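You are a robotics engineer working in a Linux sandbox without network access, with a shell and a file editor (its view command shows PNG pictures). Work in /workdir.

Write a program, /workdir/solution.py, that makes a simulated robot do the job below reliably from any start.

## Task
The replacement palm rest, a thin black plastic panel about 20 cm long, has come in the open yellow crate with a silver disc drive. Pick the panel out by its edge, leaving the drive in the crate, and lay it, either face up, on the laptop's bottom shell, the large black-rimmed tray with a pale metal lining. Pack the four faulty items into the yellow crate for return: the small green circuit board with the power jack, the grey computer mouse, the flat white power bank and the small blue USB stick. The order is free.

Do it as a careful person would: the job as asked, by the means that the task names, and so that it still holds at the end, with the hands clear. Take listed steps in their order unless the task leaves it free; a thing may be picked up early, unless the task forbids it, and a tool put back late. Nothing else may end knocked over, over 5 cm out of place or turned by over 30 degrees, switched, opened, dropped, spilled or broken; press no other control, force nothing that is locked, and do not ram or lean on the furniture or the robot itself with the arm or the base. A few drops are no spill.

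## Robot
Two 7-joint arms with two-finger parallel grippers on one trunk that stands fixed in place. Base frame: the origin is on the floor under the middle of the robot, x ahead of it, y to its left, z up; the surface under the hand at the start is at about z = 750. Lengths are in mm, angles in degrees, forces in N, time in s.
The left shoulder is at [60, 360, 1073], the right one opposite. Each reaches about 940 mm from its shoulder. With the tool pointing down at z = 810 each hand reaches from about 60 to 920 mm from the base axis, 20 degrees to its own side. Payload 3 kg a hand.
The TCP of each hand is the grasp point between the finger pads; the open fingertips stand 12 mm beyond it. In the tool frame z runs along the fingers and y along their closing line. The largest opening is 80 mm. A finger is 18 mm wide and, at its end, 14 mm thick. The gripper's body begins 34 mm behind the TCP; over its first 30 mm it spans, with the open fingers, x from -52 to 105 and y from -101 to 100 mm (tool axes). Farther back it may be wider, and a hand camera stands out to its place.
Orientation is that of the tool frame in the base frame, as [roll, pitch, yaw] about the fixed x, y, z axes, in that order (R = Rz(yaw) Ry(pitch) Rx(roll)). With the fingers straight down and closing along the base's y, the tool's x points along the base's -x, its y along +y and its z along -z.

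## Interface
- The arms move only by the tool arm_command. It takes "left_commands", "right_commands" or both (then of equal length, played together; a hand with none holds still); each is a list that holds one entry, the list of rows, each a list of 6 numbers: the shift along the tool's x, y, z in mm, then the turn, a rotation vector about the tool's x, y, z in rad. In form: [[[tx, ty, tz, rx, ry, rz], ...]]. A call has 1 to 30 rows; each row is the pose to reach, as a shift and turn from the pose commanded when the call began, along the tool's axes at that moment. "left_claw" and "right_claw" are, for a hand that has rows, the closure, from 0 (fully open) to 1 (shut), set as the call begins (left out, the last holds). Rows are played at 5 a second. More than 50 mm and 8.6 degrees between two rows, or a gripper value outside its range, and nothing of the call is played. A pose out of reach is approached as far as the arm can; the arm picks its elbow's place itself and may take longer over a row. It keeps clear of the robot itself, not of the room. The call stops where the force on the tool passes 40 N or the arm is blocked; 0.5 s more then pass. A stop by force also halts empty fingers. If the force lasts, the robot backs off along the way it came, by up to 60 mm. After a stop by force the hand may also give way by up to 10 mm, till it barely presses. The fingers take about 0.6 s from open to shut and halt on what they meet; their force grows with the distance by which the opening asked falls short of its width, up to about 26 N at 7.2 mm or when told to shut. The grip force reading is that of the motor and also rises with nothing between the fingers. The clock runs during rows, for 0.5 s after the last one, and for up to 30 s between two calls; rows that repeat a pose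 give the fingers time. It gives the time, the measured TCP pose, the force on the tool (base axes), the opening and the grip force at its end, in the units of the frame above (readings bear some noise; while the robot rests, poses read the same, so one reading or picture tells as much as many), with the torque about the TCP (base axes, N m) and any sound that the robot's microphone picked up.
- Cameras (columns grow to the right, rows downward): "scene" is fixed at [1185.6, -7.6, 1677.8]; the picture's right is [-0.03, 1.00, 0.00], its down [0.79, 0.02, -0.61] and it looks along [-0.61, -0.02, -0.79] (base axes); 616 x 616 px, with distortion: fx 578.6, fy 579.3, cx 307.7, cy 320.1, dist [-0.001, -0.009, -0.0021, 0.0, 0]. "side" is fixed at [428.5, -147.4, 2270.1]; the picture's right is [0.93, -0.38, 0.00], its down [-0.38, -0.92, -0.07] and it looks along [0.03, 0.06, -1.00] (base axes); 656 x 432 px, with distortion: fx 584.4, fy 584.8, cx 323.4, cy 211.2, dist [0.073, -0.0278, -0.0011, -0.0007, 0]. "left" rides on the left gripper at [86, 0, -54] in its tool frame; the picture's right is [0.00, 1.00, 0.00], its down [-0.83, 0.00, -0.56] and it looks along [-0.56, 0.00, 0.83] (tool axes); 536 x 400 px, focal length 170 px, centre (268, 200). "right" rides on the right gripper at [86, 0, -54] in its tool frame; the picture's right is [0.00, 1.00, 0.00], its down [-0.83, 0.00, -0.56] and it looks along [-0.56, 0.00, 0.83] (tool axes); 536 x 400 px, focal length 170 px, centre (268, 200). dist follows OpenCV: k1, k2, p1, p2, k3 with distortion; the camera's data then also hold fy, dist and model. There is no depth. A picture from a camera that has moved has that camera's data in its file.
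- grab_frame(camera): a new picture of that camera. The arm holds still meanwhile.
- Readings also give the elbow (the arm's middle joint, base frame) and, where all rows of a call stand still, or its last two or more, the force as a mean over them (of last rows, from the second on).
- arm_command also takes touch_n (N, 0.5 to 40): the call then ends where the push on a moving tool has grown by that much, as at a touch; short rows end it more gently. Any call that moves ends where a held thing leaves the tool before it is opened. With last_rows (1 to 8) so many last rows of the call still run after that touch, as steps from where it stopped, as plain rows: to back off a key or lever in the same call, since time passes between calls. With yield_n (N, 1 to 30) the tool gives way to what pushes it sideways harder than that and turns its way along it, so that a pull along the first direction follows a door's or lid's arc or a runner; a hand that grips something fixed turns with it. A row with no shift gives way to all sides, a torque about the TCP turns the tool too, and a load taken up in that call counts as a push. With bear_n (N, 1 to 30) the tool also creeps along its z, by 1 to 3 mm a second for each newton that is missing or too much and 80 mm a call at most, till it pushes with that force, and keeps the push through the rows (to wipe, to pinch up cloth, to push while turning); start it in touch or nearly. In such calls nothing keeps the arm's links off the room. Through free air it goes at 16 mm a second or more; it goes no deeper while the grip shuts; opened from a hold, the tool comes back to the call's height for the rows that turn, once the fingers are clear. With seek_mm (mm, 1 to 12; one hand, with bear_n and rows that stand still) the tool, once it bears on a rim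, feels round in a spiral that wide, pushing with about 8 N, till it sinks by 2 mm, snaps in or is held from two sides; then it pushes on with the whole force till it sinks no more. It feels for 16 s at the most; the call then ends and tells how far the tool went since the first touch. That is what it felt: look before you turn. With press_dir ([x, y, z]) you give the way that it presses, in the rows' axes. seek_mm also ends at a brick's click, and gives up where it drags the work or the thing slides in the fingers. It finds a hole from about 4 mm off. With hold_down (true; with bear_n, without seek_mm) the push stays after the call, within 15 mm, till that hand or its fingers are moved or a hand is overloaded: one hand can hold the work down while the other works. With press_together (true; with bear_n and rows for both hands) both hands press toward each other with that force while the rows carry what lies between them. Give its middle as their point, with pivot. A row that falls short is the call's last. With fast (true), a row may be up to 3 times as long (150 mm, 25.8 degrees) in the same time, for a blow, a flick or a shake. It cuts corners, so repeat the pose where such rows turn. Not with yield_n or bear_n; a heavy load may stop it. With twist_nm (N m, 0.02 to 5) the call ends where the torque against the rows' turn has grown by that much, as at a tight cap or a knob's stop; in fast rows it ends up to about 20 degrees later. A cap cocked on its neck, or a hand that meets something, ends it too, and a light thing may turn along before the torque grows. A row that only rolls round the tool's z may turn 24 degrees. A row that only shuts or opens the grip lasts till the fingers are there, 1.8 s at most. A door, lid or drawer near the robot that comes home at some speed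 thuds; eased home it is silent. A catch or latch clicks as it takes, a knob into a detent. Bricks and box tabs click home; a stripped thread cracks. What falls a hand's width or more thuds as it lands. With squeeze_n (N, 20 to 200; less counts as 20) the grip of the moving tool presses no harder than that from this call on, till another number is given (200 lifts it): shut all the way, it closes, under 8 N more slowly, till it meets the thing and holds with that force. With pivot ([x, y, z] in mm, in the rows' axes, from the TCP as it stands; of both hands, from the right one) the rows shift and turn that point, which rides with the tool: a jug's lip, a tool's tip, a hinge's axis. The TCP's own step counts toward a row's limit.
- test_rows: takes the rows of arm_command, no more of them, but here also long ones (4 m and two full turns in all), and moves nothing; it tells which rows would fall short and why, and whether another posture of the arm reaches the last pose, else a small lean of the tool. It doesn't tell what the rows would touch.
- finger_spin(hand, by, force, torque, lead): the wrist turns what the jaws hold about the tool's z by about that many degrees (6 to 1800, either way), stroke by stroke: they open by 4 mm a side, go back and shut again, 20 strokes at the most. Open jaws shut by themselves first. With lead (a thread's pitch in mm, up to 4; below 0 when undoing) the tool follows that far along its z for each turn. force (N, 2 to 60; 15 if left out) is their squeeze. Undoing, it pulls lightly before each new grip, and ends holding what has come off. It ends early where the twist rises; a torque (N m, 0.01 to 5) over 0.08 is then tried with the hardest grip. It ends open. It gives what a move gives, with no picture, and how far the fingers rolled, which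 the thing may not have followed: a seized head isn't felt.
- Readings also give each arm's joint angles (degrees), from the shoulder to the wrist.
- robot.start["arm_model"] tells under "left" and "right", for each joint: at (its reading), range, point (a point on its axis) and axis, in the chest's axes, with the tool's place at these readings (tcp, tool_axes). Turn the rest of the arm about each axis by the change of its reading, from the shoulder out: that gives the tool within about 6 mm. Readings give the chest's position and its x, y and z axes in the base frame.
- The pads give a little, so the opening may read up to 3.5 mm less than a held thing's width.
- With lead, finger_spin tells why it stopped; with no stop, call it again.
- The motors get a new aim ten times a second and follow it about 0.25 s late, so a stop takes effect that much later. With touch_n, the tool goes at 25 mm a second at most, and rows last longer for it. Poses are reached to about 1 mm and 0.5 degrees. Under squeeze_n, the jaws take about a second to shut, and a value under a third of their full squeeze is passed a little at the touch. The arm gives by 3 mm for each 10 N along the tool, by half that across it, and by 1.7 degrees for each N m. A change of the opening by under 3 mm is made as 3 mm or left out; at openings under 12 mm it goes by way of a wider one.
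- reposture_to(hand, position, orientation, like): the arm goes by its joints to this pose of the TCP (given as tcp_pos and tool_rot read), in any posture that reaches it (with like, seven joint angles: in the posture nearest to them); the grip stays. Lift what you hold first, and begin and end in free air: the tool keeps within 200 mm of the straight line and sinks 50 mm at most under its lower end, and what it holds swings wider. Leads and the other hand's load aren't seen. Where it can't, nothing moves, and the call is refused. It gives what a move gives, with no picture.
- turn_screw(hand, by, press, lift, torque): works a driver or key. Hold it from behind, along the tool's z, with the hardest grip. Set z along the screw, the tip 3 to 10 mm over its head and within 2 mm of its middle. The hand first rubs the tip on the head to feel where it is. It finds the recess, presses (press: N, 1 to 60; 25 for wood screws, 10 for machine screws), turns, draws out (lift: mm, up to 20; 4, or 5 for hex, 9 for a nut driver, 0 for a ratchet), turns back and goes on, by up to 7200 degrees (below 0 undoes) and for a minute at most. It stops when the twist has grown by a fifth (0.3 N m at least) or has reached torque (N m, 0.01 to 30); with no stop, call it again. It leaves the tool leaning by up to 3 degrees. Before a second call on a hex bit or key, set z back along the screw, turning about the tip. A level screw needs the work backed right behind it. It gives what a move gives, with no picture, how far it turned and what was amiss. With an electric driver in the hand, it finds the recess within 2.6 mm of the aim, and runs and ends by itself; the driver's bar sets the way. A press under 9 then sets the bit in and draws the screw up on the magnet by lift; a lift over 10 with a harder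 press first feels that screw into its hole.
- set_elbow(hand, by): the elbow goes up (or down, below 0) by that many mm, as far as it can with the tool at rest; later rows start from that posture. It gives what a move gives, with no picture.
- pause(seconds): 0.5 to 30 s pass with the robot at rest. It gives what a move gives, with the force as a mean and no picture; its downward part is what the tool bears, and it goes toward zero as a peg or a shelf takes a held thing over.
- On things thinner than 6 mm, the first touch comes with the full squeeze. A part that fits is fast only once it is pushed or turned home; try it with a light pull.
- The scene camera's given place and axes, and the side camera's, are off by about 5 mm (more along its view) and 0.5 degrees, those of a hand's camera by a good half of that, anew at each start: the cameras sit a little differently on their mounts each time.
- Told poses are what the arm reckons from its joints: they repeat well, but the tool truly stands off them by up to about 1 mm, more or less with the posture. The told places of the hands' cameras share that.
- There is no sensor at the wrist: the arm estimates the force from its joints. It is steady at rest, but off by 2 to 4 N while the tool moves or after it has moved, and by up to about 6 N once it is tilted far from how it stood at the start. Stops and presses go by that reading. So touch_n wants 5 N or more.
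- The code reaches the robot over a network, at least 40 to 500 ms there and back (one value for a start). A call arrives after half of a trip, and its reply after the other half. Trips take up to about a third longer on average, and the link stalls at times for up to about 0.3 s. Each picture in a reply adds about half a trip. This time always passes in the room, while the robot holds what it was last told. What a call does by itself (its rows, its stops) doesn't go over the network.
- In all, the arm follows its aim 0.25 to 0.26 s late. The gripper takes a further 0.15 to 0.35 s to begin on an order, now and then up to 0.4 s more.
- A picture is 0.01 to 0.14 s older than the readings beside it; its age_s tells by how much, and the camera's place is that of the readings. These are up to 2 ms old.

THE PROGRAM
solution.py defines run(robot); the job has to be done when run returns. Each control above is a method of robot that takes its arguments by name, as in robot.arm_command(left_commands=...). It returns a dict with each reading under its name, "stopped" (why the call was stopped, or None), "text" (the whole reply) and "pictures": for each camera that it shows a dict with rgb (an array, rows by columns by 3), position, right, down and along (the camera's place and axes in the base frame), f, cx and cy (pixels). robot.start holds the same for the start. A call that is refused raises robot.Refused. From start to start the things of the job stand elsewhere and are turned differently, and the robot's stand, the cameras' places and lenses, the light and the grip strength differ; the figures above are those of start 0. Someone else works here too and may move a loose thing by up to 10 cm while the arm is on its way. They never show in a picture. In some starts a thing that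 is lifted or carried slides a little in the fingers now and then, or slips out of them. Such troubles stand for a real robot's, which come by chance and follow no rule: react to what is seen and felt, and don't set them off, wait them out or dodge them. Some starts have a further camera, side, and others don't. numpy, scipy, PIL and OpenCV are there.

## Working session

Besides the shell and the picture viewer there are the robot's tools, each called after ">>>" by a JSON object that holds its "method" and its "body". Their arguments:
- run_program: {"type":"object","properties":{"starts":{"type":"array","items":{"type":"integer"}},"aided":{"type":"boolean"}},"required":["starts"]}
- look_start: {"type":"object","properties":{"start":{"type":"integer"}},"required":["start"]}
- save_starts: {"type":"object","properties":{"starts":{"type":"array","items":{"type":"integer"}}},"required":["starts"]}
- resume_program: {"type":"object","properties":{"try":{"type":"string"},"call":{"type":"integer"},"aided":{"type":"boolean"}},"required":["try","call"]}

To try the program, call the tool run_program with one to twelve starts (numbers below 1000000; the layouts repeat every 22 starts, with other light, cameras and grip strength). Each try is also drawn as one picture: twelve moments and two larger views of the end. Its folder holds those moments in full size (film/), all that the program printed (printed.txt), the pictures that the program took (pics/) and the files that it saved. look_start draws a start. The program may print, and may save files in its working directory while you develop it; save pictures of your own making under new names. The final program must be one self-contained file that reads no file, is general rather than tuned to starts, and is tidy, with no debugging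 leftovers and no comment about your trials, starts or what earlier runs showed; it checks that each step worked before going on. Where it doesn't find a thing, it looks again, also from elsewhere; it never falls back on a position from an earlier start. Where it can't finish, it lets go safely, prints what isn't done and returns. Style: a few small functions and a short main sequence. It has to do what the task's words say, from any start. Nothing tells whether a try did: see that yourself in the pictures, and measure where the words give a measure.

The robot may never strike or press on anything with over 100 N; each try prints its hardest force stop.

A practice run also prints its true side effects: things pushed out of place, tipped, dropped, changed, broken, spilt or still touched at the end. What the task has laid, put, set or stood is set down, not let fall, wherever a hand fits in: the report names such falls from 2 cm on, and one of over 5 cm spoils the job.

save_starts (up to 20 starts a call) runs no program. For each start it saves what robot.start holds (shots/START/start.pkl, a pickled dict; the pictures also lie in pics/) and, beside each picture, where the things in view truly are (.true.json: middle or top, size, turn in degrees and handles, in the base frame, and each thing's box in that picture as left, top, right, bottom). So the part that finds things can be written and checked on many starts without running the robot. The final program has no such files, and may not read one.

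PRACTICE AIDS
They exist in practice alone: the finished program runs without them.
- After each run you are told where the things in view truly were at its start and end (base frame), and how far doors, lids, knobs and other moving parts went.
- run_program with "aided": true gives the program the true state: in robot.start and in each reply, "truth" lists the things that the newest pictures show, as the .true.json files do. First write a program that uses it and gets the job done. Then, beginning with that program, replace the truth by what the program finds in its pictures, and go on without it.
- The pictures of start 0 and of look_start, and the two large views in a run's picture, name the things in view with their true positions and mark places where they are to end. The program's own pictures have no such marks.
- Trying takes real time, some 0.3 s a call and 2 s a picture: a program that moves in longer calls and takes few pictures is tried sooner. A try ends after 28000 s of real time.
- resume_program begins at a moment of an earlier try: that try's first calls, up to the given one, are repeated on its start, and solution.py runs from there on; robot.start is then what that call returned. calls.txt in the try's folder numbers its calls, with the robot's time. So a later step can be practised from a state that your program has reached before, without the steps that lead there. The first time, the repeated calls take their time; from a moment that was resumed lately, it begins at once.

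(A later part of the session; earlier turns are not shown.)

```bash
cd /workdir; cat src/h_main.py; cat src/e_arm.py; cat mk; ls dev; cat dev/x_jam2.py; cat dev/hook.py
```

```text
# ---------------------------------------------------------------- looking for things

def survey(arms, scene):
    """Look the bench over, calibrating the hand cameras on the way, and note where things seem to be."""
    views = []
    for arm in arms:
        pictures = [arm.robot.start['pictures'][arm.name]]
        for x, y, distance, elevation, azimuth in ((450, 330, 450, 84, 0), (720, 120, 400, 62, -15), (450, 40, 420, 76, -30)):
            aim(arm, [x, arm.side * y, TABLE], distance, elevation, arm.side * azimuth)
            pictures.append(arm.picture())
        arm.mount = camera_mount(pictures)
        views += [View(picture, arm.mount) for picture in pictures[1:]]
    scene.crate, support = find_crate(views)
    if support < 4:
        raise Setback('the crate is not to be seen')
    for shape in (SHELL, *ITEMS):
        plane, span = (shift(780, 0, TABLE), (220, 250)) if shape is SHELL else (shift(480, 0, TABLE), (300, 680))
        place, score = find_shape(views, shape, plane, span, scene.outside)
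        if score > 0.8 * shape.sure:
            scene.places[shape] = place
    place, score = find_shape(views, DRIVE, scene.crate, (260, 300), lambda points: scene.outside(points) & (points[..., 0] < 560))
    if score > 1.7 * DRIVE.sure:
        scene.places[DRIVE] = place


def look(arm, target, distance, elevation, azimuth, shade=1):
    """A list with the view of the target from about there, or an empty one if the arm can't get there."""
    try:
        aim(arm, target, distance, elevation, azimuth)
        return [arm.view(shade)]
    except Setback:
        if arm.state['stopped']:
            raise
        return []


def locate_crate(arms, scene):
    """Find the crate from several sides, and from others if need be; gives the views."""
    for aside in (0, 25, -25):
        views = [view for arm in arms for distance, elevation, azimuth in ((320, 66, 10), (320, 80, -50), (340, 56, -95))
                 for view in look(arm, apply(scene.crate, 100 * Z), distance, elevation, arm.side * azimuth + aside)]
        crate, support = find_crate(views) if len(views) > 1 else (None, 0)
        if support > 8:
            scene.crate = crate
            return views
    raise Setback('the crate is not to be seen')


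def check_crate(arm, scene):
    """Make sure from above that the crate is still in its place; gives the move that corrects that place."""
    crate, support = fit_crate([arm.view()], scene.crate)
    if support > 8 and np.all(abs(offset(scene.crate, crate)) < [10, 12, 1, 1, 1, 4]):
        return blend(scene.crate, crate, 2)[0] @ inv(scene.crate)
    if arm.doubt < 2:
        raise Setback('the crate has moved')
    return np.eye(4)


def upper_face(panel):
    return panel @ (shift(z=PANEL_THICK) if panel[2, 2] > 0 else spin(X, 180))


def locate_panel(arms, scene):
    """Find the panel on, in or at the crate, and the drive on it; tells whether the panel is there."""
    views = locate_crate(arms[::-1], scene)
    panel, support = find_panel(views, scene.crate)
    if abs(panel[2, 2]) < 0.99:
        face = upper_face(panel)
        for arm in arms:
            views += look(arm, face[:3, 3], 280, 58, np.degrees(np.arctan2(-face[1, 2], -face[0, 2])) - 20 * arm.side)
        panel, support = find_panel(views, scene.crate)
    if support < 22 or gap_to_crate(scene.crate, panel[None])[0] > 22:
        return False
    place, score = find_shape(views, DRIVE, upper_face(panel), (50, 50), angles=range(0, 90, 3))
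    scene.panel, scene.drive = panel, place if score > DRIVE.sure else None
    return True


def search(arms, scene, shape, spot):
    """Look at one spot of the bench for a flat thing; gives its likeliest place there, the score and its shape."""
    views = look(arms[int(spot[1] < scene.crate[1, 3])], [*spot, TABLE], 250 + shape.length / 2, 76, 0)
    limit = scene.places[SHELL][0, 3] - 30 if shape in ITEMS and SHELL in scene.places else np.inf
    if not views:
        return None, 0, shape
    return find_lying(views, shape, shift(*spot, TABLE), (200, 200), lambda points: scene.outside(points) & (points[..., 0] < limit))


def locate(arms, scene, shape, expected, looks=9):
    """Look for a flat thing where it was or is expected, and then at ever farther spots; gives the shape it is found in, if any."""
    for lie in (shape, ON_ITS_SIDE.get(shape)):
        expected = scene.places.pop(lie, expected)
    spots = grid([420, 680], [-450, -150, 150, 450]).reshape(-1, 2)
    for spot in [expected[:2, 3], *spots[np.argsort(norm(spots - expected[:2, 3], axis=1))]][:looks]:
        place, score, lie = search(arms, scene, shape, spot)
        if score > 0.6 * shape.sure and norm(place[:2, 3] - spot) > (100 if lie is shape and score > 1.3 * shape.sure else 30):
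            place, score, lie = search(arms, scene, shape, place[:2, 3])
        if score > shape.sure:
            scene.places[lie] = place
            return lie
    return None


def locate_fallen_panel(arms, scene, spot):
    """Find just how the panel lies or stands near a spot outside the crate; tells whether it is there."""
    arm = min(arms, key=lambda arm: arm.pose[2, 3])
    views = [view for elevation, azimuth in ((80, 0), (62, -55), (62, 55)) for view in look(arm, spot, 300, elevation, azimuth)]
    panel, support = find_fallen_panel(views, scene.crate, spot[:2]) if len(views) > 1 else (None, 0)
    if support < 35 or scene.in_crate(panel[:3, 3]):
        return False
    scene.panel, scene.drive = panel, None
    return True


def locate_lying_panel(arms, scene, looks):
    """Look for the panel on the shell, then on the bench; unless it lies well, find just how it lies. Tells whether it was seen."""
    if not locate(arms, scene, PALM_REST, scene.places[SHELL], looks):
        return False
    scene.panel, scene.drive = scene.places.pop(PALM_REST), None
    return scene.panel_is_laid() or locate_fallen_panel(arms, scene, scene.panel[:3, 3])


def seek_panel(arms, scene):
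    """Look for the panel wherever it may be by now, the likeliest places first; tells whether it was seen."""
    if not scene.panel_taken:
        return locate_panel(arms, scene) or locate_lying_panel(arms, scene, 9)
    halfway = (scene.crate[:3, 3] + scene.places[SHELL][:3, 3]) / 2 + 60 * Z
    return (locate_lying_panel(arms, scene, 2) or locate_panel(arms, scene)
            or locate_fallen_panel(arms, scene, halfway) or locate_lying_panel(arms, scene, 9))


def see_packed(arms, scene, shape):
    """Look into the crate for a thing, from a second side if need be, and note where it lies; tells whether it is there."""
    arm = min(arms, key=lambda arm: arm.pose[2, 3])
    for azimuth in (np.degrees(np.arctan2(-arm.pose[1, 0], -arm.pose[0, 0])), 0):
        views = look(arm, apply(scene.crate, [0, -25, 20]), 290, 82, azimuth, CRATE_SHADE)
        finds = [find_lying(views, shape, scene.crate @ shift(z=level), (50, 100)) for level in (4, 20, 40) if views]
        place, score, lie = max(finds, key=lambda find: find[1], default=(None, 0, shape))
        if score > 0.85 * shape.sure:
            place = inv(scene.crate) @ place
            place[2, 3] = level_under(place[:3, 3], scene.packed.values())
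            scene.packed[shape] = lie.solid(place)
            return True
    return False


# ---------------------------------------------------------------- the job

def fetch_panel(arms, scene):
    """Take the panel to the shell, after making the drive safe if it leans on the panel outside the crate."""
    outside, lying = scene.outside(scene.panel[:3, 3]), abs(scene.panel[2, 2]) > 0.8
    if outside and lying and scene.drive is None:
        with contextlib.suppress(NoWay):
            return shift_panel(arms, scene)
    if outside and not lying and scene.drive is not None and not scene.beside:
        with contextlib.suppress(NoWay):
            prop_drive(arms, scene)
        if not locate_panel(arms, scene):
            raise Setback('the panel is not to be seen')
    arm, grip = take_panel(arms, scene)
    lay_panel(arm, scene, grip)


def move_panel(arms, scene):
    """Get the panel onto the shell, from wherever it is by now."""
    if SHELL not in scene.places and not locate(arms, scene, SHELL, shift(300) @ scene.crate):
        raise Setback('the shell is not to be seen')
    if not seek_panel(arms, scene):
        raise Setback('the panel is not to be seen')
    if not scene.panel_is_laid():
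        fetch_panel(arms, scene)
        if not (locate_lying_panel(arms, scene, 1) and scene.panel_is_laid()):
            raise Setback('the panel is not seen lying well on the shell')


def check_drive(arms, scene):
    locate_crate([arms[int(scene.crate[1, 3] < 0)]], scene)
    if not see_packed(arms, scene, DRIVE):
        print('The drive is not seen lying in the crate; it is left where it is.')


def pack(arms, scene, shape):
    """Get a thing into the crate; it may be there already, if it has slipped out over it."""
    if arms[0].doubt:
        locate_crate([min(arms, key=lambda arm: arm.pose[2, 3])], scene)
    if lie := locate(arms, scene, shape, scene.crate):
        try:
            arm, path = pick(arms, scene, lie)
        except NoWay:
            drag(arms, scene, lie)
            raise Setback(f'the {shape.name} had to be drawn into the open first')
        stow(arm, scene, lie, path)
    if not see_packed(arms, scene, shape):
        raise Setback(f'the {shape.name} is not seen in the crate')


def attempt(job, arms, *details):
    """Try a job several times, with ever more variety in the choice of ways; tells whether it was done."""
    doubts = [0, 1, 1, 1, 8, 16, 24]
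    for _ in range(14):
        for arm in arms:
            arm.doubt = doubts[0]
        try:
            job(arms, *details)
            return True
        except Setback as setback:
            print(f'Setback: {setback}')
            doubts = doubts if isinstance(setback, Slip) else doubts[1:]
        for arm in arms:
            with contextlib.suppress(Setback):
                arm.let_go()
        if not doubts:
            break
    return False


def run(robot):
    arms, scene = [Arm(robot, 'left'), Arm(robot, 'right')], Scene()
    arms[0].other, arms[1].other = arms[::-1]
    if not attempt(survey, arms, scene):
        print('Not done: anything, as the crate was not found.')
        return
    if not attempt(move_panel, arms, scene):
        print('Not done: laying the panel on the shell.')
    attempt(check_drive, arms, scene)
    for shape in ITEMS:
        if not attempt(pack, arms, scene, shape):
            print(f'Not done: packing the {shape.name}.')
    for arm in arms:
        with contextlib.suppress(Setback):
            arm.park()

# ---------------------------------------------------------------- the arms

DOWN = spin(Y, 180)  # fingers down, closing along y, the camera toward -x
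BENCH = block([-400, -1500, 600], [1500, 1500, TABLE])
LINK = [block([-55] * 3, [55] * 3)]
CLEAR, HOVER, HIGH, WRIST_REACH = 920, 980, 1120, 685


def hand(opening):
    """The gripper, its camera and the wrist as blocks in the tool's frame."""
    parts = [block([-22, -102, -60], [22, 102, -34]), block([-31, -102, -100], [31, 102, -50]), block([-45, -45, -290], [45, 45, -105]),
             block([-52, -20, -87], [0, 20, -45]), block([75, -20, -100], [110, 20, -50]),
             block([0, -15, -105], [52, 15, -83]), block([52, -15, -105], [75, 15, -75])]
    for side in (-1, 1):
        parts += [block([-9, side * opening / 2, -8], [9, side * (opening / 2 + 15), 12]),
                  block([-10, side * (opening / 2 + 4), -34], [10, side * (opening / 2 + 27), -8])]
    return parts


class Chain:
    """The kinematics of one arm."""

    def __init__(self, start, name):
        model, chest = start['arm_model'][name], pose(start['chest position'], np.transpose(start['chest axes']))
        self.zero, (self.low, self.high) = np.array(model['at']), np.transpose(model['range'])
        self.points, self.axes = apply(chest, model['point']), unit(model['axis'] @ chest[:3, :3].T)
        self.tool = chest @ pose(model['tcp'], np.transpose(model['tool_axes']))
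        self.side = side = np.sign(self.points[0, 1])
        self.robot = [block([-220, -30, 700], [-160, 40, 2000]), block([-20, -side * 290, 700], [130, -side * 430, 1000]),
                      block([-40, -side * 250, 1000], [160, -side * 470, 1450]), block([160, -side * 450, 1220], [450, -side * 700, 1600])]
        self.pedestal = block([-20, side * 280, 700], [140, side * 440, 1150])

    def forward(self, joints):
        """The tool's pose, and a point on each joint's axis and that axis."""
        links = pose(self.points) @ spin(self.axes, joints - self.zero) @ pose(-self.points)
        for j in range(1, 7):
            links[..., j, :, :] = links[..., j - 1, :, :] @ links[..., j, :, :]
        points, axes = ((links[..., :3, :3] @ vectors[..., None])[..., 0] for vectors in (self.points, self.axes))
        return links[..., 6, :, :] @ self.tool, points + links[..., :3, 3], axes

    def lift(self, joints, rise):
        """The shift that takes the hand up by that much, and as far toward the shoulder as the arm's reach then demands."""
        points, rise = self.forward(joints)[1], np.maximum(rise, 0)
        arm = points[4] - points[1]
        beyond = (norm(arm[:2]) - np.sqrt(WRIST_REACH ** 2 - (arm[2] + rise) ** 2)).clip(0)
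        return pose(np.multiply.outer(rise, Z) - np.multiply.outer(beyond, unit(arm * [1, 1, 0])))

    def step(self, joints, target, pull=0):
        """The least change of the joints toward a pose, with a pull away from their limits where the pose leaves it free."""
        tool, points, axes = self.forward(joints)
        turns = np.cross(tool[..., :3, :3], target[..., :3, :3], axis=-2).sum(-1) / 2
        error = np.degrees(np.concatenate([(target - tool)[..., :3, 3] / 300, turns], -1))[..., None]
        slopes = np.concatenate([np.cross(axes, tool[..., None, :3, 3] - points) / 300, axes], -1)
        jacobian = slopes.swapaxes(-1, -2)
        drift = -pull * ((2 * joints - self.high - self.low) / (self.high - self.low))[..., None] ** 3
        change = drift + slopes @ np.linalg.solve(jacobian @ slopes + 1e-3 * np.eye(6), error - jacobian @ drift)
        return np.clip(joints + change[..., 0].clip(-30, 30), self.low, self.high)

    def postures(self, targets):
        """For each pose, several attempts at joint angles that reach it."""
        joints = self.zero + np.random.default_rng(0).uniform(-1, 1, (12, 7)) * [50, 30, 50, 15, 130, 60, 150]
        joints = joints.clip(self.low, self.high)
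        for target in np.moveaxis(blend(self.forward(joints)[0], targets[:, None], 14), 2, 0):
            joints = self.step(joints + 0 * target[..., 0, :1], target, 8)
        return self.step(self.step(joints, targets[:, None]), targets[:, None])

    def strain(self, joints, paths, solids):
        """How awkward it is to follow each path from its joint angles, infinite if it can't be done; and the last angles."""
< truncated lines 301-311 >
...rist + bulge, forearm, forearm + bulge, 0.5 * (wrist + elbow), elbow], -2))
        room = np.full(len(paths), -1.0)
        room[able] = np.minimum.reduce([clearance(links, LINK, solids + self.robot).min((1, 2)),
                                        clearance(links[:, :, 0], LINK, [self.pedestal]).min(1),
                                        clearance(tools[able, ::2], hand(80), self.robot + [self.pedestal]).min(1)])
        travel = abs(np.diff(track, axis=1)).max(2)
        cost = 0.5 * (28 - margin).clip(0) + 0.3 * (50 - room) + 0.02 * travel.sum(1) + (travel - 14).clip(0).sum(1)
        cost += 0.03 * (1250 - points[:, :, 3, 2].min(1)).clip(0) + 0.2 * (abs(track[..., 2]).max(1) - 60).clip(0)
        return np.where(room > 10, cost, np.inf), joints


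class Arm:
    """One arm of the robot, with its gripper and its camera."""

    def __init__(self, robot, name):
        self.robot, self.name, self.state = robot, name, robot.start
        self.chain, self.mount = Chain(robot.start, name), np.zeros(6)
        self.side, self.other, self.way_back, self.claw, self.doubt = self.chain.side, None, None, 80, 0

    def reading(self, key):
        return np.array(self.state[f'{self.name}_{key}'])

    @property
    def pose(self):
        return pose(self.reading('tcp_pos'), Rotation.from_euler('xyz', self.reading('tool_rot'), degrees=True).as_matrix())

    @property
    def width(self):
        return float(self.reading('gripper_width'))

    def command(self, poses, claw=None, **options):
        if claw is not None:
            self.claw, options[f'{self.name}_claw'] = claw, 1 - claw / 80
        rows = offset(self.pose, poses) * np.repeat([1, np.radians(1)], 3)
        self.state = self.robot.arm_command(**{f'{self.name}_commands': [rows.tolist()]}, **options)

    def follow(self, keys, step=35, angle=7, **options):
        """Move through the poses; it is a setback to be stopped or to fall short."""
        path = path_through([self.pose, *keys], step, angle)[1:]
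        for poses in np.array_split(path, 1 + len(path) // 25):
            self.command(poses, **options)
            if self.state['stopped']:
                kind = Slip if 'left the tool' in self.state['stopped'] else Setback
                raise kind(f"the {self.name} arm was stopped: {self.state['stopped']}")
            if np.any(abs(offset(self.pose, poses[-1])) > [8, 8, 8, 4, 4, 4]):
                raise Setback(f'the {self.name} arm fell short')

    def nearest(self, path):
        return norm(offset(path, self.pose), axis=1).argmin()

    def feel(self, keys):
        """Move gently through the poses; tells whether the hand touched something, twice in one place."""
        path, stops = path_through([self.pose, *keys], 8, 3), []
        while len(stops) < 2 or len(stops) < 6 and norm(offset(*stops[-2:])) > 2.5:
            try:
                self.follow(path[min(self.nearest(path) + 1, len(path) - 1):], 12, 5, touch_n=6)
                return False
            except Setback:
                if 'as was asked' not in (self.state['stopped'] or ''):
                    raise
                stops.append(self.pose)
        return True

    def grip(self, opening):
        """Open or shut the fingers to that width; gives the width that they come to."""
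        self.command(np.array([self.pose] * 6), claw=opening)
        return self.width

    def lifted(self, height):
        return self.chain.lift(self.reading('joint angles'), height - self.pose[2, 3]) @ self.pose

    def ratings(self, paths, solids):
        """For each path: the cost of the arm's best way to it and along it, and the posture to take, if it needs a new one."""
        count, joints = len(paths), self.reading('joint angles')
        top = self.lifted(paths[:, 0, 2, 3])
        ways = np.concatenate([blend(self.pose, top, 8), blend(top, paths[:, 0], 24)], 1)
        detour, arrivals = self.chain.strain(np.tile(joints, (count, 1)), ways, [])
        postures = np.concatenate([arrivals[:, None], self.chain.postures(paths[:, 0])], 1)
        cost = np.c_[0.3 * detour, 8 + 0.03 * abs(postures[:, 1:] - joints).max(2)]
        able = np.isfinite(cost) & (abs(self.chain.forward(postures)[0] - paths[:, :1]).max((2, 3)) < 1)
        cost[~able] = np.inf
        cost[able] += self.chain.strain(postures[able], paths[np.nonzero(able)[0]], solids)[0]
        return [(row.min(), options[row.argmin()] if row.argmin() else None) for row, options in zip(cost, postures)]

    def travel(self, target, posture):
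        """Go high over the bench to a pose: straight, or by way of a new posture."""
        high = target if posture is None else self.chain.lift(posture, max(70, HIGH - target[2, 3])) @ target
        if high[2, 3] > self.pose[2, 3] + 3:
            self.follow([self.lifted(high[2, 3])])
        if posture is not None:
            angles = Rotation.from_matrix(high[:3, :3]).as_euler('xyz', degrees=True)
            try:
                self.state = self.robot.reposture_to(hand=self.name, position=high[:3, 3].tolist(), orientation=angles.tolist(), like=posture.tolist())
            except self.robot.Refused as refusal:
                raise Setback(f'the {self.name} arm has no way: {refusal}')
        self.follow([target])

    def park(self):
        rest = shift(330, self.side * 570, 1240) @ DOWN
        if norm(offset(self.pose, rest)) > 10:
            self.travel(rest, self.ratings(rest[None, None], [])[0][1])

    def let_go(self):
        """Set down whatever the hand holds, back along its way or else straight below, and draw the hand clear."""
        holding = self.claw < 80 and self.grip(self.claw) > self.claw + 4
        if holding:
            back = [shift(z=TABLE + 15 - self.pose[2, 3]) @ self.pose] if self.way_back is None else self.way_back[self.nearest(self.way_back):]
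            with contextlib.suppress(Setback):
                self.follow([self.pose, *back[:-1]], 25)
                self.feel(back[-1:])
            self.grip(min(self.width + 16, 80))
        if holding or self.pose[2, 3] < CLEAR:
            self.follow([self.pose @ shift(z=-15), raised(self.pose @ shift(z=-15), CLEAR)], 20)
        if self.claw < 80:
            self.grip(80)

    def picture(self):
        return self.robot.grab_frame(camera=self.name)['pictures'][self.name]

    def view(self, shade=1):
        return View(self.picture(), self.mount, shade)


def evened(paths):
    """Paths of different lengths as one array, each held at its end."""
    length = max(map(len, paths))
    return np.array([path[np.arange(length).clip(0, len(path) - 1)] for path in paths])


def best_ways(arms, paths, costs, solids, sequel=None):
    """The paths that one of the arms can follow, as (cost, number of the path, arm), the best first;
    sequel gives the cost of what that arm then has to do."""
    ways, order = [], [n for n in np.argsort(costs) if np.isfinite(costs[n])]
    while order and not (ways and ways[0][0] < costs[order[0]] + 8):
        batch, order = order[:24], order[24:]
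        for arm in arms:
            ratings = arm.ratings(evened([paths[n] for n in batch]), solids)
            ways += [(costs[n] + cost + (sequel(arm, n) if sequel else 0), n, arm) for n, (cost, _) in zip(batch, ratings) if np.isfinite(cost)]
        ways = sorted((way for way in ways if np.isfinite(way[0])), key=lambda way: way[0])
    return ways


def approach(arms, paths, costs, solids, sequel=None):
    """Bring an arm to the beginning of the best path that it can follow; gives the arm and the number of the path."""
    costs = costs + arms[0].doubt * np.random.default_rng(arms[0].doubt).random(len(costs))
    for _, n, arm in best_ways(arms, paths, costs, solids, sequel)[:6]:
        arm.other.park()
        try:
            arm.travel(paths[n][0], arm.ratings(paths[n][None], solids)[0][1])
            if np.isfinite(arm.chain.strain(arm.reading('joint angles')[None], paths[n][None], solids)[0][0]):
                return arm, n
        except Setback:
            if arm.state['stopped']:
                raise
    raise NoWay('no arm can get there')


def viewpoints(target, distance, elevation, azimuth):
    """Tool poses whose camera looks at the target from that distance, that far down and in that direction."""
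    aim = pose(target) @ spin(Z, azimuth) @ spin(Y, np.asarray(elevation) - 56.0) @ DOWN
    return aim @ pose(-distance * np.array([-0.56, 0, 0.83]) - [86, 0, -54])


def aim(arm, target, distance, elevation, azimuth):
    """Point the arm's camera at the target, as nearly in the given way as the arm can."""
    more, aside = combinations([0, -10, 8, -20, -28], [0, -20, 20, -45, 45])
    poses = raised(viewpoints(target, distance, elevation + more, azimuth + aside), 990)
    approach([arm], poses[:, None], 0.6 * abs(more) + 0.4 * abs(aside), [BENCH])
#!/bin/bash
cd /workdir; cat "$@" > solution.py
d.py
ds.py
e1.py
e2.py
ends.py
env.py
expA.py
expB.py
fits.pkl
hook.py
lg
lib0.py
mkrep.py
mont.py
mounts.pkl
n_shift.py
off.py
off2.py
pn
rv.py
slides.py
slips.py
slips2.py
t1.py
t10.py
t11.py
t12.py
t13.py
t14.py
t15.py
t16.py
t17.py
t18.py
t19.py
t2.py
t20.py
t21.py
t22.py
t23.py
t24.py
t25.py
t26.py
t27.py
t28.py
t3.py
t30.py
t31.py
t32.py
t4.py
t40.py
t41.py
t42.py
t43.py
t44.py
t45.py
t46.py
t5.py
t50.py
t51.py
t52.py
t53.py
t54.py
t6.py
t6.txt
t60.py
t7.py
t8.py
t9.py
tab.py
vis.py
x_after.py
x_drive.py
x_drop.py
x_hold.py
x_jam.py
x_jam2.py
x_jam3.py
x_noop.py
x_ramp.py
x_relay.py
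x_rep.py
x_rows.py
x_slow.py
x_stand.py
x_take.py

def _state(o, tag=''):
    t = {x['name']: x for x in o['truth']}
    p, d, tr, c, b = (t.get(n) for n in ('palm rest', 'disc drive', 'disc drive tray', 'parts bin', 'disc drive eject button'))
    C = shift(*c['centre'][:2], 750) @ spin(Z, c['yaw'])
    _print(tag, 'P', p and (apply(inv(C), p['centre']).round(), p['tilt']), 'D', d and (apply(inv(C), d['centre']), d['tilt'], d['foot_top_z']), 'T', tr and (apply(inv(C), tr['handles'][0]), tr['now']), 'C', c['centre'][:2], o.get('left_contact_force'))
    return C, d
def run(robot):
    arm = Arm(robot, 'left'); arm.claw = 0
    path = arm.pose @ nudge(np.array(ROWS) / np.repeat([1, np.radians(1)], 3))
    robot.arm_command(left_commands=[ROWS[:10]])
    o = robot.grab_frame(camera='scene'); C, d = _state(o)
    if d['tilt'] > 50:
        arm.state = robot.pause(seconds=0.5)
        for k in (3, 6, 9, 12, 15):
            arm.command(np.array([pose(k * C[:3, 0]) @ path[9]] * 3)); C, d = _state(arm.state, k)
            if d['tilt'] < 50: break


# ======== development hook
import time as _time, pickle as _pickle, traceback as _tb
np.set_printoptions(precision=1, suppress=True, linewidth=200)
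_L = open('log.txt', 'w'); _T0 = _time.time(); _S = {'truth': {}, 'n': 0, 'time': 0, 'pic': 0}
def log(*a): print('%6.1f %4.0f #%d' % (_S['time'], _time.time() - _T0, _S['n']), *a, file=_L, flush=True)
def _p(T): return np.r_[T[:3, 3], Rotation.from_matrix(T[:3, :3]).as_euler('xyz', degrees=True)]
_N = {'USB stick': 'usb stick', 'circuit board': 'power jack board', 'power bank': 'power bank', 'mouse': 'computer mouse', 'shell': 'laptop bottom shell', 'drive': 'disc drive'}
def _tr(n):
    t = _S['truth'].get(n); return t and (t['centre'], t.get('yaw'), t.get('tilt'))
def _inhand(o, h):
    T = pose(np.array(o[h + '_tcp_pos']), Rotation.from_euler('xyz', o[h + '_tool_rot'], degrees=True).as_matrix())
    if o[h + '_finger_force'] < 8 or o[h + '_gripper_width'] < 3: _S[h] = None; return
    c = [(norm(np.subtract(t['centre'], T[:3, 3])), t) for t in o.get('truth', []) if t['name'] in ('palm rest', 'usb stick', 'power jack board', 'power bank', 'computer mouse')]
    if not c: return
    t = min(c, key=lambda x: x[0])[1]; r = apply(inv(T), t['centre'])
    if _S.get(h) is None or norm(r - _S[h]) > 2.5: log('      INHAND', t['name'], r, 'tilt', t['tilt']); _S[h] = r
class _Rob:
    def __init__(s, r): s.r = r; s.start = r.start; s.Refused = r.Refused; s.see(r.start)
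    def see(s, o):
        for t in o.get('truth', []) or []:
            old = _S['truth'].get(t['name'])
            if old and 'centre' in t and norm(np.subtract(old['centre'], t['centre'])) > 2.5 and (t['centre'][2] < 905 or 'drive' in t['name']): log('      truth moved', t['name'], old['centre'], '->', t['centre'], t.get('yaw'), t.get('tilt'))
            if old and 'drive' in t['name'] and abs(old.get('now', 0) - t.get('now', 0)) > 0.3: log('      TRAY', t['name'], t['now'])
            _S['truth'][t['name']] = t
    def __getattr__(s, name):
        def f(**k):
            try: o = getattr(s.r, name)(**k)
            except s.r.Refused as e: log('    REFUSED', name, str(e)[:200]); raise
            _S['n'] += 1; _S['time'] = o.get('time', _S['time']); s.see(o)
            h = k.get('hand') or ('left' if 'left_commands' in k else 'right')
            if name in ('arm_command', 'reposture_to'):
                log('     ', name[:3], h[0], len(k.get(h + '_commands', [[]])[0]), np.array(o[h + '_tcp_pos']), np.array(o[h + '_tool_rot']).round(), 'w', o[h + '_gripper_width'], 'F', o[h + '_contact_force'], 'q', np.array(o[h + '_joint angles']).round().astype(int), 'like %s' % np.round(k['like']) if 'like' in k else '', o['stopped'] or '')
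                _inhand(o, h)
            elif name == 'grab_frame': _S['pic'] += 1
            else: log('     ', name, k)
            return o
        return f
def _wrap(name, show):
    g = globals(); f = g[name]
    def w(*a, **k):
        r = f(*a, **k); log(name, show(a, r)); return r
    g[name] = w
_wrap('find_crate', lambda a, r: (_p(r[0]), round(r[1], 1), _tr('parts bin')))
_wrap('find_panel', lambda a, r: (_p(r[0] @ shift(z=6.5)), round(r[1], 1), _tr('palm rest')))
_wrap('find_shape', lambda a, r: (a[1].name, _p(r[0])[[0, 1, 2, 5]], round(float(r[1]), 2), _tr(_N.get(a[1].name, 'palm rest')), 'pic', _S['pic']))
_wrap('find_flat_panel', lambda a, r: (_p(r[0])[[0, 1, 2, 5]], round(float(r[1]), 2), _tr('palm rest'), 'pic', _S['pic']))
_wrap('find_fallen_panel', lambda a, r: (_p(r[0] @ shift(z=6.5)), round(r[1], 1), _tr('palm rest'), 'pic', _S['pic']))
_wrap('see_packed', lambda a, r: (a[2].name, r))
_wrap('take_panel', lambda a, r: (r[1][:2, 3], r[1][:2, 2]))
_wrap('pick', lambda a, r: (r[0].name, a[2].width, offset(a[1].places[a[2]] @ DOWN, r[0].pose)))
_wrap('camera_mount', lambda a, r: r)
_wrap('best_ways', lambda a, r: (len(a[1]), len(r), r and (round(r[0][0], 1), round(float(a[2][r[0][1]]), 1), r[0][2].name)))
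_fc = fit_crate
def fit_crate(v, g):
    r = _fc(v, g)
    if len(v) == 1: log('fit_crate', offset(g, r[0]), round(r[1], 1), _p(r[0])[[0, 1, 5]], _tr('parts bin'))
    return r
_print = print
def print(*a, **k):
    if 'file' not in k: log('PRINT', *a)
    _print(*a, **k)
_run = run
def run(robot):
    try: _run(_Rob(robot))
    except Exception: log(_tb.format_exc()); _print(_tb.format_exc()[-600:])
    _print('sim %.0f s, real %.0f s' % (_S['time'], _time.time() - _T0))
```

```bash
cd /workdir; cat src/a_geom.py | sed -n 1,120p; grep -n "CRATE_\|PANEL_" src/c_find.py | head -30; cat dev/x_take.py; cat dev/lg; ls runs | tail -30
```

```text
"""Lay the palm rest on the laptop shell and pack the four faulty items into the crate.

Lengths are in mm and angles in degrees, in the robot's base frame unless stated otherwise.
A pose is a 4 x 4 matrix; the geometry works on single poses and on arrays of them alike.
"""
import contextlib
import functools
import itertools
from dataclasses import dataclass, field, replace

import cv2
import numpy as np
from numpy.linalg import inv, norm
from scipy import ndimage
from scipy.spatial.transform import Rotation

X, Y, Z = np.eye(3)
TABLE = 750.0


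class Setback(Exception):
    """A step did not work."""


class NoWay(Setback):
    """Neither arm can do a step as things stand."""


class Slip(Setback):
    """A thing has left the fingers."""


# ---------------------------------------------------------------- geometry

def unit(v):
    return v / norm(v, axis=-1, keepdims=True)


def grid(*axes):
    return np.stack(np.meshgrid(*axes, indexing='ij'), -1).astype(float)


def combinations(*axes):
    """All combinations of the given values, as one array for each of them."""
    return grid(*axes).reshape(-1, len(axes)).T


def turn(axis, angle):
    vectors = np.radians(angle)[..., None] * axis
    return Rotation.from_rotvec(vectors.reshape(-1, 3)).as_matrix().reshape(*vectors.shape, 3)


def pose(position=(0, 0, 0), axes=np.eye(3)):
    T = np.zeros((*np.broadcast_shapes(np.shape(position)[:-1], np.shape(axes)[:-2]), 4, 4))
    T[..., :3, :3], T[..., :3, 3], T[..., 3, 3] = axes, position, 1
    return T


def shift(x=0, y=0, z=0):
    return pose(np.stack(np.broadcast_arrays(x, y, z), -1))


def spin(axis, angle):
    return pose(axes=turn(axis, angle))


def raised(T, height):
    """The pose moved straight up to that height, unless it is there already."""
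    return shift(z=np.maximum(height - T[..., 2, 3], 0)) @ T


def apply(T, points):
    points = np.asarray(points, float)
    return points @ T[..., :3, :3].swapaxes(-1, -2) + (T[:3, 3] if T.ndim == 2 else T[..., None, :3, 3])


def nudge(step):
    """The pose of a shift and a rotation vector, six numbers in mm and degrees."""
    return pose(step[..., :3], turn(step[..., 3:], 1))


def offset(A, B):
    """The shift and rotation vector that lead from A to B, in A's axes."""
    D = inv(A) @ B
    turns = Rotation.from_matrix(D[..., :3, :3].reshape(-1, 3, 3)).as_rotvec(degrees=True)
    return np.concatenate([D[..., :3, 3], turns.reshape(D.shape[:-2] + (3,))], -1)


def blend(A, B, count):
    """That many even steps from A to B, along a new axis."""
    return A[..., None, :, :] @ nudge(offset(A, B)[..., None, :] * np.arange(1, count + 1)[:, None] / count)


def path_through(keys, step, angle):
    """The poses on the way through the key poses, at most step mm and angle degrees apart; each leg may have its own angle."""
    legs = [keys[0][None]]
    for A, B, most in zip(keys, keys[1:], np.broadcast_to(angle, len(keys) - 1)):
        legs.append(blend(A, B, int(max(norm(offset(A, B).reshape(2, 3), axis=1) / [step, most])) + 1))
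    return np.concatenate(legs)


def block(low, high, frame=np.eye(4)):
    """A solid between two corners in a frame: the pose of its middle, and its half sizes."""
    return frame @ pose(np.add(low, high) / 2), abs(np.subtract(high, low)) / 2


def clearance(poses, parts, solids):
    """For each pose of a body made of blocks along its axes, its least gap to the solids (by separating axes)."""
    middles, halves = np.array([T[:3, 3] for T, _ in parts]), np.array([half for _, half in parts])
    back, least = inv(poses), np.full(poses.shape[:-2], 50.0)
    for T, half in solids:
        beyond = abs(apply(inv(T), poses[..., :3, 3])) - half
        near = norm(beyond.clip(0), axis=-1) < norm(abs(middles) + halves, axis=1).max() + least
        local = back[near] @ T
        sides = local[:, :3, :3].swapaxes(1, 2)
        crossed = np.cross(np.eye(3)[:, None], sides[:, None]).reshape(-1, 9, 3)
        axes = unit(np.concatenate([0 * sides + np.eye(3), sides, crossed], 1) + 1e-9)
        gaps = abs(axes @ (local[:, :3, 3:] - middles.T)) - abs(axes) @ halves.T - abs(axes @ local[:, :3, :3]) @ half[:, None]
        least[near] = np.minimum(least[near], gaps.max(1).min(1))
    return least
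5:CRATE_X, CRATE_Y, CRATE_RIM, CRATE_FRONT, CRATE_FLOOR = 75.0, 117.5, 125.0, 66.0, 4.0
6:CRATE_CORNERS = np.vstack([grid([-71.5, 71.5], [-115, 115], [0]).reshape(-1, 3),
7:                           grid([-73.5, 73.5], [-116.3, 116.3], [CRATE_RIM]).reshape(-1, 3)])
8:CRATE_INSIDE = 70.5
9:CRATE_SHADE = np.array([0.86, 0.84, 0.8])
10:CRATE_WALLS = [([CRATE_INSIDE, -CRATE_Y, 0], [CRATE_X, CRATE_Y, CRATE_RIM]), ([-CRATE_INSIDE, -CRATE_Y, 0], [-CRATE_X, CRATE_Y, CRATE_RIM]),
11:               ([-CRATE_X, 109, 0], [CRATE_X, CRATE_Y, CRATE_RIM]), ([-CRATE_X, -CRATE_Y, 0], [CRATE_X, -113, CRATE_FRONT + 8])]
13:PANEL_X, PANEL_Y, PANEL_THICK, PANEL_LIP = 88.5, 101.3, 9.0, 13.0
14:PANEL_OUTLINE = np.array([[PANEL_X, -PANEL_Y], [PANEL_X, PANEL_Y], [-46, PANEL_Y], [-PANEL_X, 70], [-PANEL_X, -PANEL_Y]])
15:PANEL_CORNERS = np.vstack([np.c_[PANEL_OUTLINE, [0] * 5], np.c_[PANEL_OUTLINE, [PANEL_THICK] + [PANEL_LIP] * 4]])
16:PANEL = [block([-PANEL_X, -PANEL_Y, 0], [PANEL_X, 70, PANEL_THICK]), block([-46, 70, 0], [PANEL_X, PANEL_Y, PANEL_THICK]),
17:         block([-67, 70, 0], [-46, 86, PANEL_THICK])]
18:PANEL_LIP_EDGES = np.array([[[85, 94.5, 12], [-45, 94.5, 12]], [[-77.5, 30, 12], [-77.5, -100, 12]]])
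19:PANEL_WINDOW = np.array([[37, -35, 5], [37, 13, 5], [-27, 13, 5], [-27, -35, 5]])[[[0, 1], [1, 2], [2, 3], [3, 0]]]
31:    for axis, place, top in ((0, -CRATE_X, CRATE_RIM), (0, CRATE_X, CRATE_RIM), (1, CRATE_Y, CRATE_RIM), (1, -CRATE_Y, CRATE_FRONT)):
34:        meets = (far > 0) & (abs(hit[..., 1 - axis]) < (CRATE_Y, CRATE_X)[axis]) & (abs(hit[..., 2] - top / 2) < top / 2)
107:    ends = CRATE_CORNERS[silhouette(view, apply(T, CRATE_CORNERS))]
109:    ends[in_front & np.all(ends[..., 2] > 0, 1)] *= [0.8, 1, CRATE_FRONT / CRATE_RIM]
114:    ends = np.vstack([PANEL_CORNERS[silhouette(view, apply(T, PANEL_CORNERS))], *window[:, None]])
116:    return np.vstack([ends, PANEL_LIP_EDGES]) if facing else ends
140:    return abs(clearance(panels, PANEL, [block(low, high, crate) for low, high in CRATE_WALLS]))
146:    height = np.where(quarter % 2, PANEL_X, PANEL_Y) * np.sin(np.radians(tilt)) + 4
155:    places = shift(random.uniform(-140, 140, count), random.uniform(-160, 160, count), flat * (CRATE_RIM - 2))
180:        lowest = apply(fit[0], PANEL_CORNERS)[:, 2].min() - TABLE
181:        return fit[1] - 0.7 * np.clip(min(abs(lowest - 2), abs(lowest - CRATE_RIM)) - 5, 0, 15) - np.clip(gap_to_crate(crate, fit[0][None])[0] - 8, 0, 15)
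185:    panel, support = fit_panel(views, layers, resting_poses(crate), PANEL_WINDOW[:0], merit)
187:    if abs(panel[2, 2]) > 0.996 and abs(middle[2] - TABLE - CRATE_RIM - 4.5) < 7:
189:        panel = pose([*middle[:2], TABLE + CRATE_RIM + 4.5], level) @ pose(-4.5 * Z)
204:    fit = fit_panel(views, layers, poses, PANEL_WINDOW, merit)

def _state(o):
    t = {x['name']: x for x in o['truth']}
    p, d, tr, c = (t.get(n) for n in ('palm rest', 'disc drive', 'disc drive tray', 'parts bin'))
    _print('P', p and (p['centre'], p['yaw'], p['tilt']), 'D', d and (d['centre'], d['yaw'], d['tilt'], d['foot_top_z'][0]), 'T', tr and (tr['handles'][0], tr['now']), 'C', c and (c['centre'][:2], c['yaw']))
class _Rec:
    def __init__(s, r): s.r = r; s.start = r.start; s.Refused = r.Refused; s.calls = []
    def __getattr__(s, name):
        def f(**k):
            o = getattr(s.r, name)(**k); s.calls.append((name, k)); _pickle.dump(s.calls, open('calls.pkl', 'wb')); return o
        return f
def run(robot):
    robot = _Rob(_Rec(robot))
    arms, scene = [Arm(robot, 'left'), Arm(robot, 'right')], Scene()
    arms[0].other, arms[1].other = arms[::-1]
    attempt(survey, arms, scene); seek_panel(arms, scene)
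    arm, grip = take_panel(arms, scene)
    _print('edge', (arm.pose @ inv(grip) @ EDGES)[:4, 2, 3].argmin(), arm.name, grip[:2, 3])
#!/bin/bash
# lg RUN [grep -v pattern]
sed 's/stopped in row/row/; s/: the force on the tool changed.*/ TOUCH/; s/np.float64//g; s/array//g; s/\.0\([],]\)/\1/g; s/  */ /g' /workdir/runs/$1/log.txt | grep -v -e 'best_ways (144' -e 'best_ways (25,' -e 'best_ways (1,' -e grab_frame -e 'drive tray' | cut -c1-190
054_start251
055_start251
056_start251
057_start44
057_start46
057_start47
057_start48
057_start50
057_start52
057_start53
057_start57
057_start58
057_start61
057_start62
057_start65
058_start46
059_start46
060_start46
061_start46
061_start66
061_start68
061_start70
061_start71
061_start79
061_start80
061_start87
062_start46
063_start46
064_start46
065_start46
```

```bash
cd /workdir; cat src/g_pack.py; cat runs/065*/printed.txt; cat dev/x_jam.py dev/x_jam3.py
```

```text
# ---------------------------------------------------------------- the faulty items

def level_under(points, solids, margin=0):
    """The height in the crate of whatever lies under each point, or within a margin of it."""
    level = np.full(points.shape[:-1], CRATE_FLOOR)
    for T, half in solids:
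        over = np.all(abs(apply(inv(T), points))[..., :2] < half[:2] + margin, -1)
        level = np.where(over, np.maximum(level, T[2, 3] + half[2]), level)
    return level


@functools.cache
def deepest_poses(opening):
    """Tool poses in the crate's frame with the gripper along it and the camera over a side wall, each as deep as it goes."""
    wall, across, along, pitch = combinations([0, 180], np.arange(-20, 45, 4), np.arange(-71, 2, 6), [0, 8, 16, 24])
    tools, heights = shift(y=along) @ spin(Z, wall) @ shift(-across) @ DOWN @ spin(Y, pitch), np.arange(18, 80, 2)[:, None]
    walls = [(T, half + [3, 2, 0]) for T, half in (block(low, high) for low, high in CRATE_WALLS)]
    floor = ((clearance(shift(z=heights) @ tools, hand(opening), walls) < 0.5) * heights).max(0) + 2
    return (shift(z=floor.clip(18)) @ tools)[floor < 78]


def stow_paths(scene, shape, grips):
    """For each grip, the best tool path down into the crate with the camera over either side wall; and their costs."""
    _, half = shape.solid(np.eye(4))
    opening = min(round(2 * half @ abs(grips[0, :3, 1])) + 8, 80)
    tools, packed = deepest_poses(opening), scene.packed.values()
    places, fingers = tools @ inv(grips)[:, None], apply(tools, grid([-10, 10], [-opening / 2 - 17, opening / 2 + 17], [12]).reshape(-1, 3))
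    corners = apply(places, grid([-1, -0.5, 0, 0.5, 1], [-1, 0, 1], [0, 2]).reshape(-1, 3) * half)
    middles, under = (places @ pose(half * Z))[..., :3, 3], level_under(corners, packed)
    early = np.maximum((under - corners[..., 2]).max(-1), (level_under(fingers, packed) - fingers[..., 2]).max(-1)).clip(0)
    fall = middles[..., 2] + early - half[2] - level_under(middles, packed, -12 if shape.height > 30 else 0)
    room = CRATE_INSIDE - abs(corners[..., 0]).max(-1)
    tight, slopes = half[0] > CRATE_INSIDE - 5, np.degrees(np.arcsin(places[..., 2, 0]))
    cost = 0.2 * fall + 2 * (fall - 16).clip(0) + 0.1 * abs(slopes) + 0.25 * under.max(-1) + 0.15 * np.ptp(under, axis=-1)
    across, along = (33, -65) if half[0] < 40 else (0, 0)
    cost += 0.3 * abs(abs(middles[..., 0]) - across) + 0.25 * abs(middles[..., 1] - along)
    cost[room < (-1.5 if tight else 5)] = np.inf
    best = np.stack([np.argsort(np.where(side * tools[:, 0, 0] > 0, cost, np.inf))[:, :10] for side in (-1, 1)], 1)
    chosen = np.arange(len(grips))[:, None, None], best
    steeper = tight * (np.copysign(np.maximum(abs(slopes[chosen]), 34), slopes[chosen]) - slopes[chosen])
    entries = places[chosen] @ pose(half * Z) @ spin(Y, -steeper) @ pose(-half * Z) @ grips[:, None, None]
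    spare = np.maximum(early[chosen], (level_under(corners[chosen], packed, 10) - corners[chosen][..., 2]).max(-1)) + 6
    inward = np.minimum((17 - room[chosen]).clip(0), abs(middles[chosen][..., 0]))
    entries = scene.crate @ shift(-inward * np.sign(middles[chosen][..., 0]), 0, spare + 2 * inward + 1.2 * abs(steeper)) @ entries
    ends = scene.crate @ tools[best]
    paths = np.concatenate([blend(raised(entries, HOVER), entries, 6), blend(entries, shift(z=spare) @ ends, 2), ends[..., None, :, :]], -3)
    way_in = clearance(paths[..., 2:8, :, :], hand(opening), scene.walls()).min(-1)
    cost = np.where(way_in > 2, cost[chosen] + (5 - way_in).clip(0), np.inf)
    return paths[(*np.indices(cost.shape[:2]), cost.argmin(-1))][:, :, 3:], cost.min(-1)


def carry_paths(scene, shape, starts, ends, grips):
    """Tool paths from one place to above another, bowed away from the robot and the bench's edge, that hold the thing
    no higher than need be to pass the others and the crate's rim."""
    bow = (460 - (starts + ends)[:, 0, 3] / 2).clip(0, 0.35 * norm((ends - starts)[:, :2, 3], axis=1))
    tools = shift(np.outer(bow, np.sin(np.linspace(0, np.pi, 15)))) @ np.concatenate([starts[:, None], blend(starts, ends, 14)], 1)
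    lowest = apply(tools @ inv(grips)[:, None], grid([-1, 1], [-1, 1], [0]).reshape(-1, 3) * shape.solid(np.eye(4))[1])[..., 2].min(-1)
    wanted = np.interp(scene.gap(tools[..., :3, 3]), [125, 200], [TABLE + CRATE_RIM + 22, TABLE + 55])
    return shift(z=wanted - np.minimum(lowest, tools[..., 2, 3] - 15)) @ tools


def pack_paths(scene, shape):
    """Tool paths that come down round the thing, carry it and lower it into the crate; their costs; and its width in each grip."""
    paths, costs, widths = [], [], []
    place = scene.places[shape]
    for quarter, width, length in ((0, shape.width, shape.length), (90, shape.length + shape.plug, shape.width)):
        if width > 70:
            continue
        reach = np.clip(length / 2 - max(9, 1.4 * shape.radius), 0, 30)
        yaw, along, pitch = combinations([quarter, quarter + 180], np.linspace(-reach, reach, 1 + 2 * int(reach / 7)), [-12, 0, 15, 30, 45])
        tips = spin(Z, yaw) @ shift(along, 0, max(2.5, shape.height - 41) + 9 * abs(np.sin(np.radians(pitch))))
        aims = DOWN @ spin(Y, pitch) @ shift(z=-12)
        stows, stowing = stow_paths(scene, shape, tips @ aims)
        for skew in (0, -15, 15, -30, 30) if width < 45 and length < 70 else (0, -10, 10) if width < 65 else (0,):
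            tools = place @ tips @ spin(Z, skew) @ aims
            ways = np.concatenate([raised(tools, HOVER)[:, None], blend(raised(tools, HOVER), tools, 8)], 1)
            parts = hand(min(width + 30, 80))
            room = np.minimum(clearance(ways, parts, scene.solids(but=shape)[1:]).min(1), 3 * clearance(tools, parts, [shape.solid(place)]) + (width > 45) * abs(skew))
            cost = 0.12 * abs(pitch) + 0.1 * abs(along) + 0.3 * abs(skew) + 0.08 * quarter + (15 - room).clip(0)
            cost += (-clearance(tools, parts, scene.clutter())).clip(0, 15)
            off_the_end = abs(along) + width / 2 * np.tan(np.radians(abs(skew))) > length / 2 - 7
            cost[(room < 3) | (clearance(tools, parts, [BENCH]) < 2) | off_the_end] = np.inf
            for side in (0, 1):
                carries = carry_paths(scene, shape, tools, stows[:, side, 0], tips @ aims)
                paths += list(np.concatenate([ways, blend(tools, carries[:, 0], 3)[:, :2], carries, stows[:, side]], 1))
                costs += list(cost + stowing[:, side] + 0.02 * norm(offset(tools, stows[:, side, 0])[:, 3:], axis=1))
                widths += [width] * len(tools)
    return paths, costs, widths


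def pick(arms, scene, shape):
    """Grip a thing on the bench; gives the arm and its path from there into the crate."""
    paths, costs, widths = pack_paths(scene, shape)
    arm, n = approach(arms, paths, costs, scene.solids())
    tool, width, play = paths[n][8], widths[n], 8 + 0.55 * shape.height
    arm.follow([shift(z=min(shape.height, 45) + 15) @ tool], 25)
    place, score = find_shape([arm.view()], shape, scene.places[shape], (play, 12), angles=(-5, 0, 5))
    if arm.doubt < 2 and (score < 0.3 * shape.sure or np.any(abs(offset(place, scene.places[shape])) > [play, 7, 1, 1, 1, 8])):
        raise Setback(f'the {shape.name} has moved')
    if width < 50:
        arm.grip(width + 30)
    if arm.feel([tool]) and arm.pose[2, 3] > tool[2, 3] + 0.3 * min(shape.height, 20):
        raise Setback(f'the fingers came down on something beside the {shape.name}')
    arm.way_back, squeeze = paths[n][:7:-1], max(width - 18, 0)
    if not squeeze + 5 < arm.grip(squeeze) < width + 10:
        raise Setback(f'the fingers missed the {shape.name}')
    return arm, paths[n][11:]


def stow(arm, scene, shape, path):
    """Carry the held thing over the crate, lower it until it rests or the hand goes no deeper, and let it go."""
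    held = arm.width
    arm.follow(path[:15], 30, 8)
    scene.crate, above, entry, level, end = check_crate(arm, scene) @ [scene.crate, *path[[14, -4, -2, -1]]]
    arm.feel([entry, level, end])
    if arm.pose[2, 3] > TABLE + CRATE_RIM - 25:
        raise Setback(f'the {shape.name} caught on the way into the crate')
    if arm.width < min(held - 8, held / 2):
        raise Slip(f'the {shape.name} slipped out')
    del scene.places[shape]
    arm.grip(min(arm.width + 10, 80))
    arm.follow([shift(z=10) @ arm.pose, raised(shift(z=10) @ entry, arm.pose[2, 3] + 10), above], 20, 5)
    arm.grip(80)


def drag_paths(scene, shape):
    """Tool paths that set the shut fingers on top of the thing and draw it along the bench into the open; and their costs."""
    place, others = scene.places[shape], scene.solids(but=shape)[1:]
    heading, far = combinations(range(0, 360, 15), [50, 80, 110, 140])
    moves = pose(far[:, None] * turn(Z, heading)[:, :, 0])
    ends, sweep = (moves @ place)[:, :3, 3], clearance(blend(place, moves @ place, 6), [shape.solid(np.eye(4))], others)
    cost = (130 - scene.gap(ends)).clip(0) + 0.5 * (50 - sweep[:, -1]) + 2 * (5 - sweep).clip(0).sum(1) + 0.1 * far
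    cost[abs(ends[:, 0] - 450) > max(abs(place[0, 3] - 450) + 5, 70)] = np.inf
    along, across, yaw, pitch = combinations([-0.25, 0, 0.25], [-0.2, 0, 0.2], range(0, 360, 30), [-15, 0, 30, 55])
    tips = place @ shift(along * shape.length, across * shape.width, shape.height)
    tools = tips @ spin(Z, yaw) @ DOWN @ spin(Y, pitch) @ shift(9 * np.sign(pitch), 0, -12)
    paths, costs = [], []
    for n in np.argsort(cost)[:3]:
        ways = np.concatenate([raised(tools, HOVER)[:, None], blend(raised(tools, HOVER), tools, 8), blend(tools, moves[n] @ tools, 5)], 1)
        room = clearance(ways, hand(0), [BENCH, *others]).min(1)
        paths += list(ways)
        costs += list(np.where(room > 2, 0.2 * cost[n] + 20 * abs(along) + 30 * abs(across) + 0.08 * abs(pitch) + (8 - room).clip(0), np.inf))
    return paths, costs


def drag(arms, scene, shape):
    """Draw a thing that the hand can't get round away from what is in the way."""
    paths, costs = drag_paths(scene, shape)
    arm, n = approach(arms, paths, costs, scene.solids())
    start, arm.way_back = paths[n][8], None
    move = paths[n][-1] @ inv(start)
    arm.grip(0)
    arm.follow([shift(z=20) @ start], 25)
    if arm.feel([shift(z=-0.6 * shape.height) @ start]):
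        pressed = shift(z=-2.5) @ arm.pose
        arm.follow([pressed, move @ pressed], 8)
        scene.places[shape] = move @ scene.places[shape]
    arm.let_go()
 P (array([ 57.,  -1., 109.]), 81) D (array([-23.8,  -4.3,  61. ]), 53, [757.0, 866.0]) T (array([-64.5,  -4.2,   9. ]), 0.0) C [396.0, -117.0] None
3 P (array([ 59.,  -1., 108.]), 81) D (array([-23.8,  -4.3,  61. ]), 53, [757.0, 866.0]) T (array([-64.5,  -4.2,   9. ]), 0.0) C [396.0, -117.0] [1.3, -0.2, -3.0]
6 P (array([ 62.,  -0., 108.]), 81) D (array([-6.8, -4.3, 39. ]), 27, [755.0, 823.0]) T (array([-66.8,  -4.1,  11. ]), 0.0) C [396.0, -116.0] [1.1, -1.0, -2.9]

def _state(o, tag=''):
    t = {x['name']: x for x in o['truth']}
    p, d, tr, c, b = (t.get(n) for n in ('palm rest', 'disc drive', 'disc drive tray', 'parts bin', 'disc drive eject button'))
    C = shift(*c['centre'][:2], 750) @ spin(Z, c['yaw'])
    _print(tag, 'P', p and (apply(inv(C), p['centre']).round(), p['tilt']), 'D', d and (apply(inv(C), d['centre']), d['tilt'], d['foot_top_z']), 'T', tr and (apply(inv(C), tr['handles'][0]), tr['now']), 'C', c['centre'][:2], o.get('left_contact_force'))
    return C, d
def run(robot):
    arm = Arm(robot, 'left'); arm.claw = 0
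    _state(robot.grab_frame(camera='scene'))
    path = arm.pose @ nudge(np.array(ROWS) / np.repeat([1, np.radians(1)], 3))
    for i in range(0, 12, 2):
        arm.command(path[i:i + 2]); _state(arm.state)

def _state(o, tag=''):
    t = {x['name']: x for x in o['truth']}
    p, d, tr, c, b = (t.get(n) for n in ('palm rest', 'disc drive', 'disc drive tray', 'parts bin', 'disc drive eject button'))
    C = shift(*c['centre'][:2], 750) @ spin(Z, c['yaw'])
    _print(tag, 'P', p and (apply(inv(C), p['centre']).round(), p['tilt']), 'D', d and (apply(inv(C), d['centre']), d['tilt'], d['foot_top_z']), 'T', tr and (apply(inv(C), tr['handles'][0]), tr['now']), 'C', c['centre'][:2], o.get('left_contact_force'))
    return C, d
def run(robot):
    arm = Arm(robot, 'left'); arm.claw = 0
    C, d = _state(robot.grab_frame(camera='scene'))
    over = pose(-40 * C[:3, 0]) @ arm.pose
    arm.follow([over])
    for z in (25, 32, 36, 40, 44, 48, 52, 56, 62):
        arm.command(np.array([shift(z=-z) @ over] * 3)); C, d = _state(arm.state, z)
        if d['tilt'] < 20: break
```

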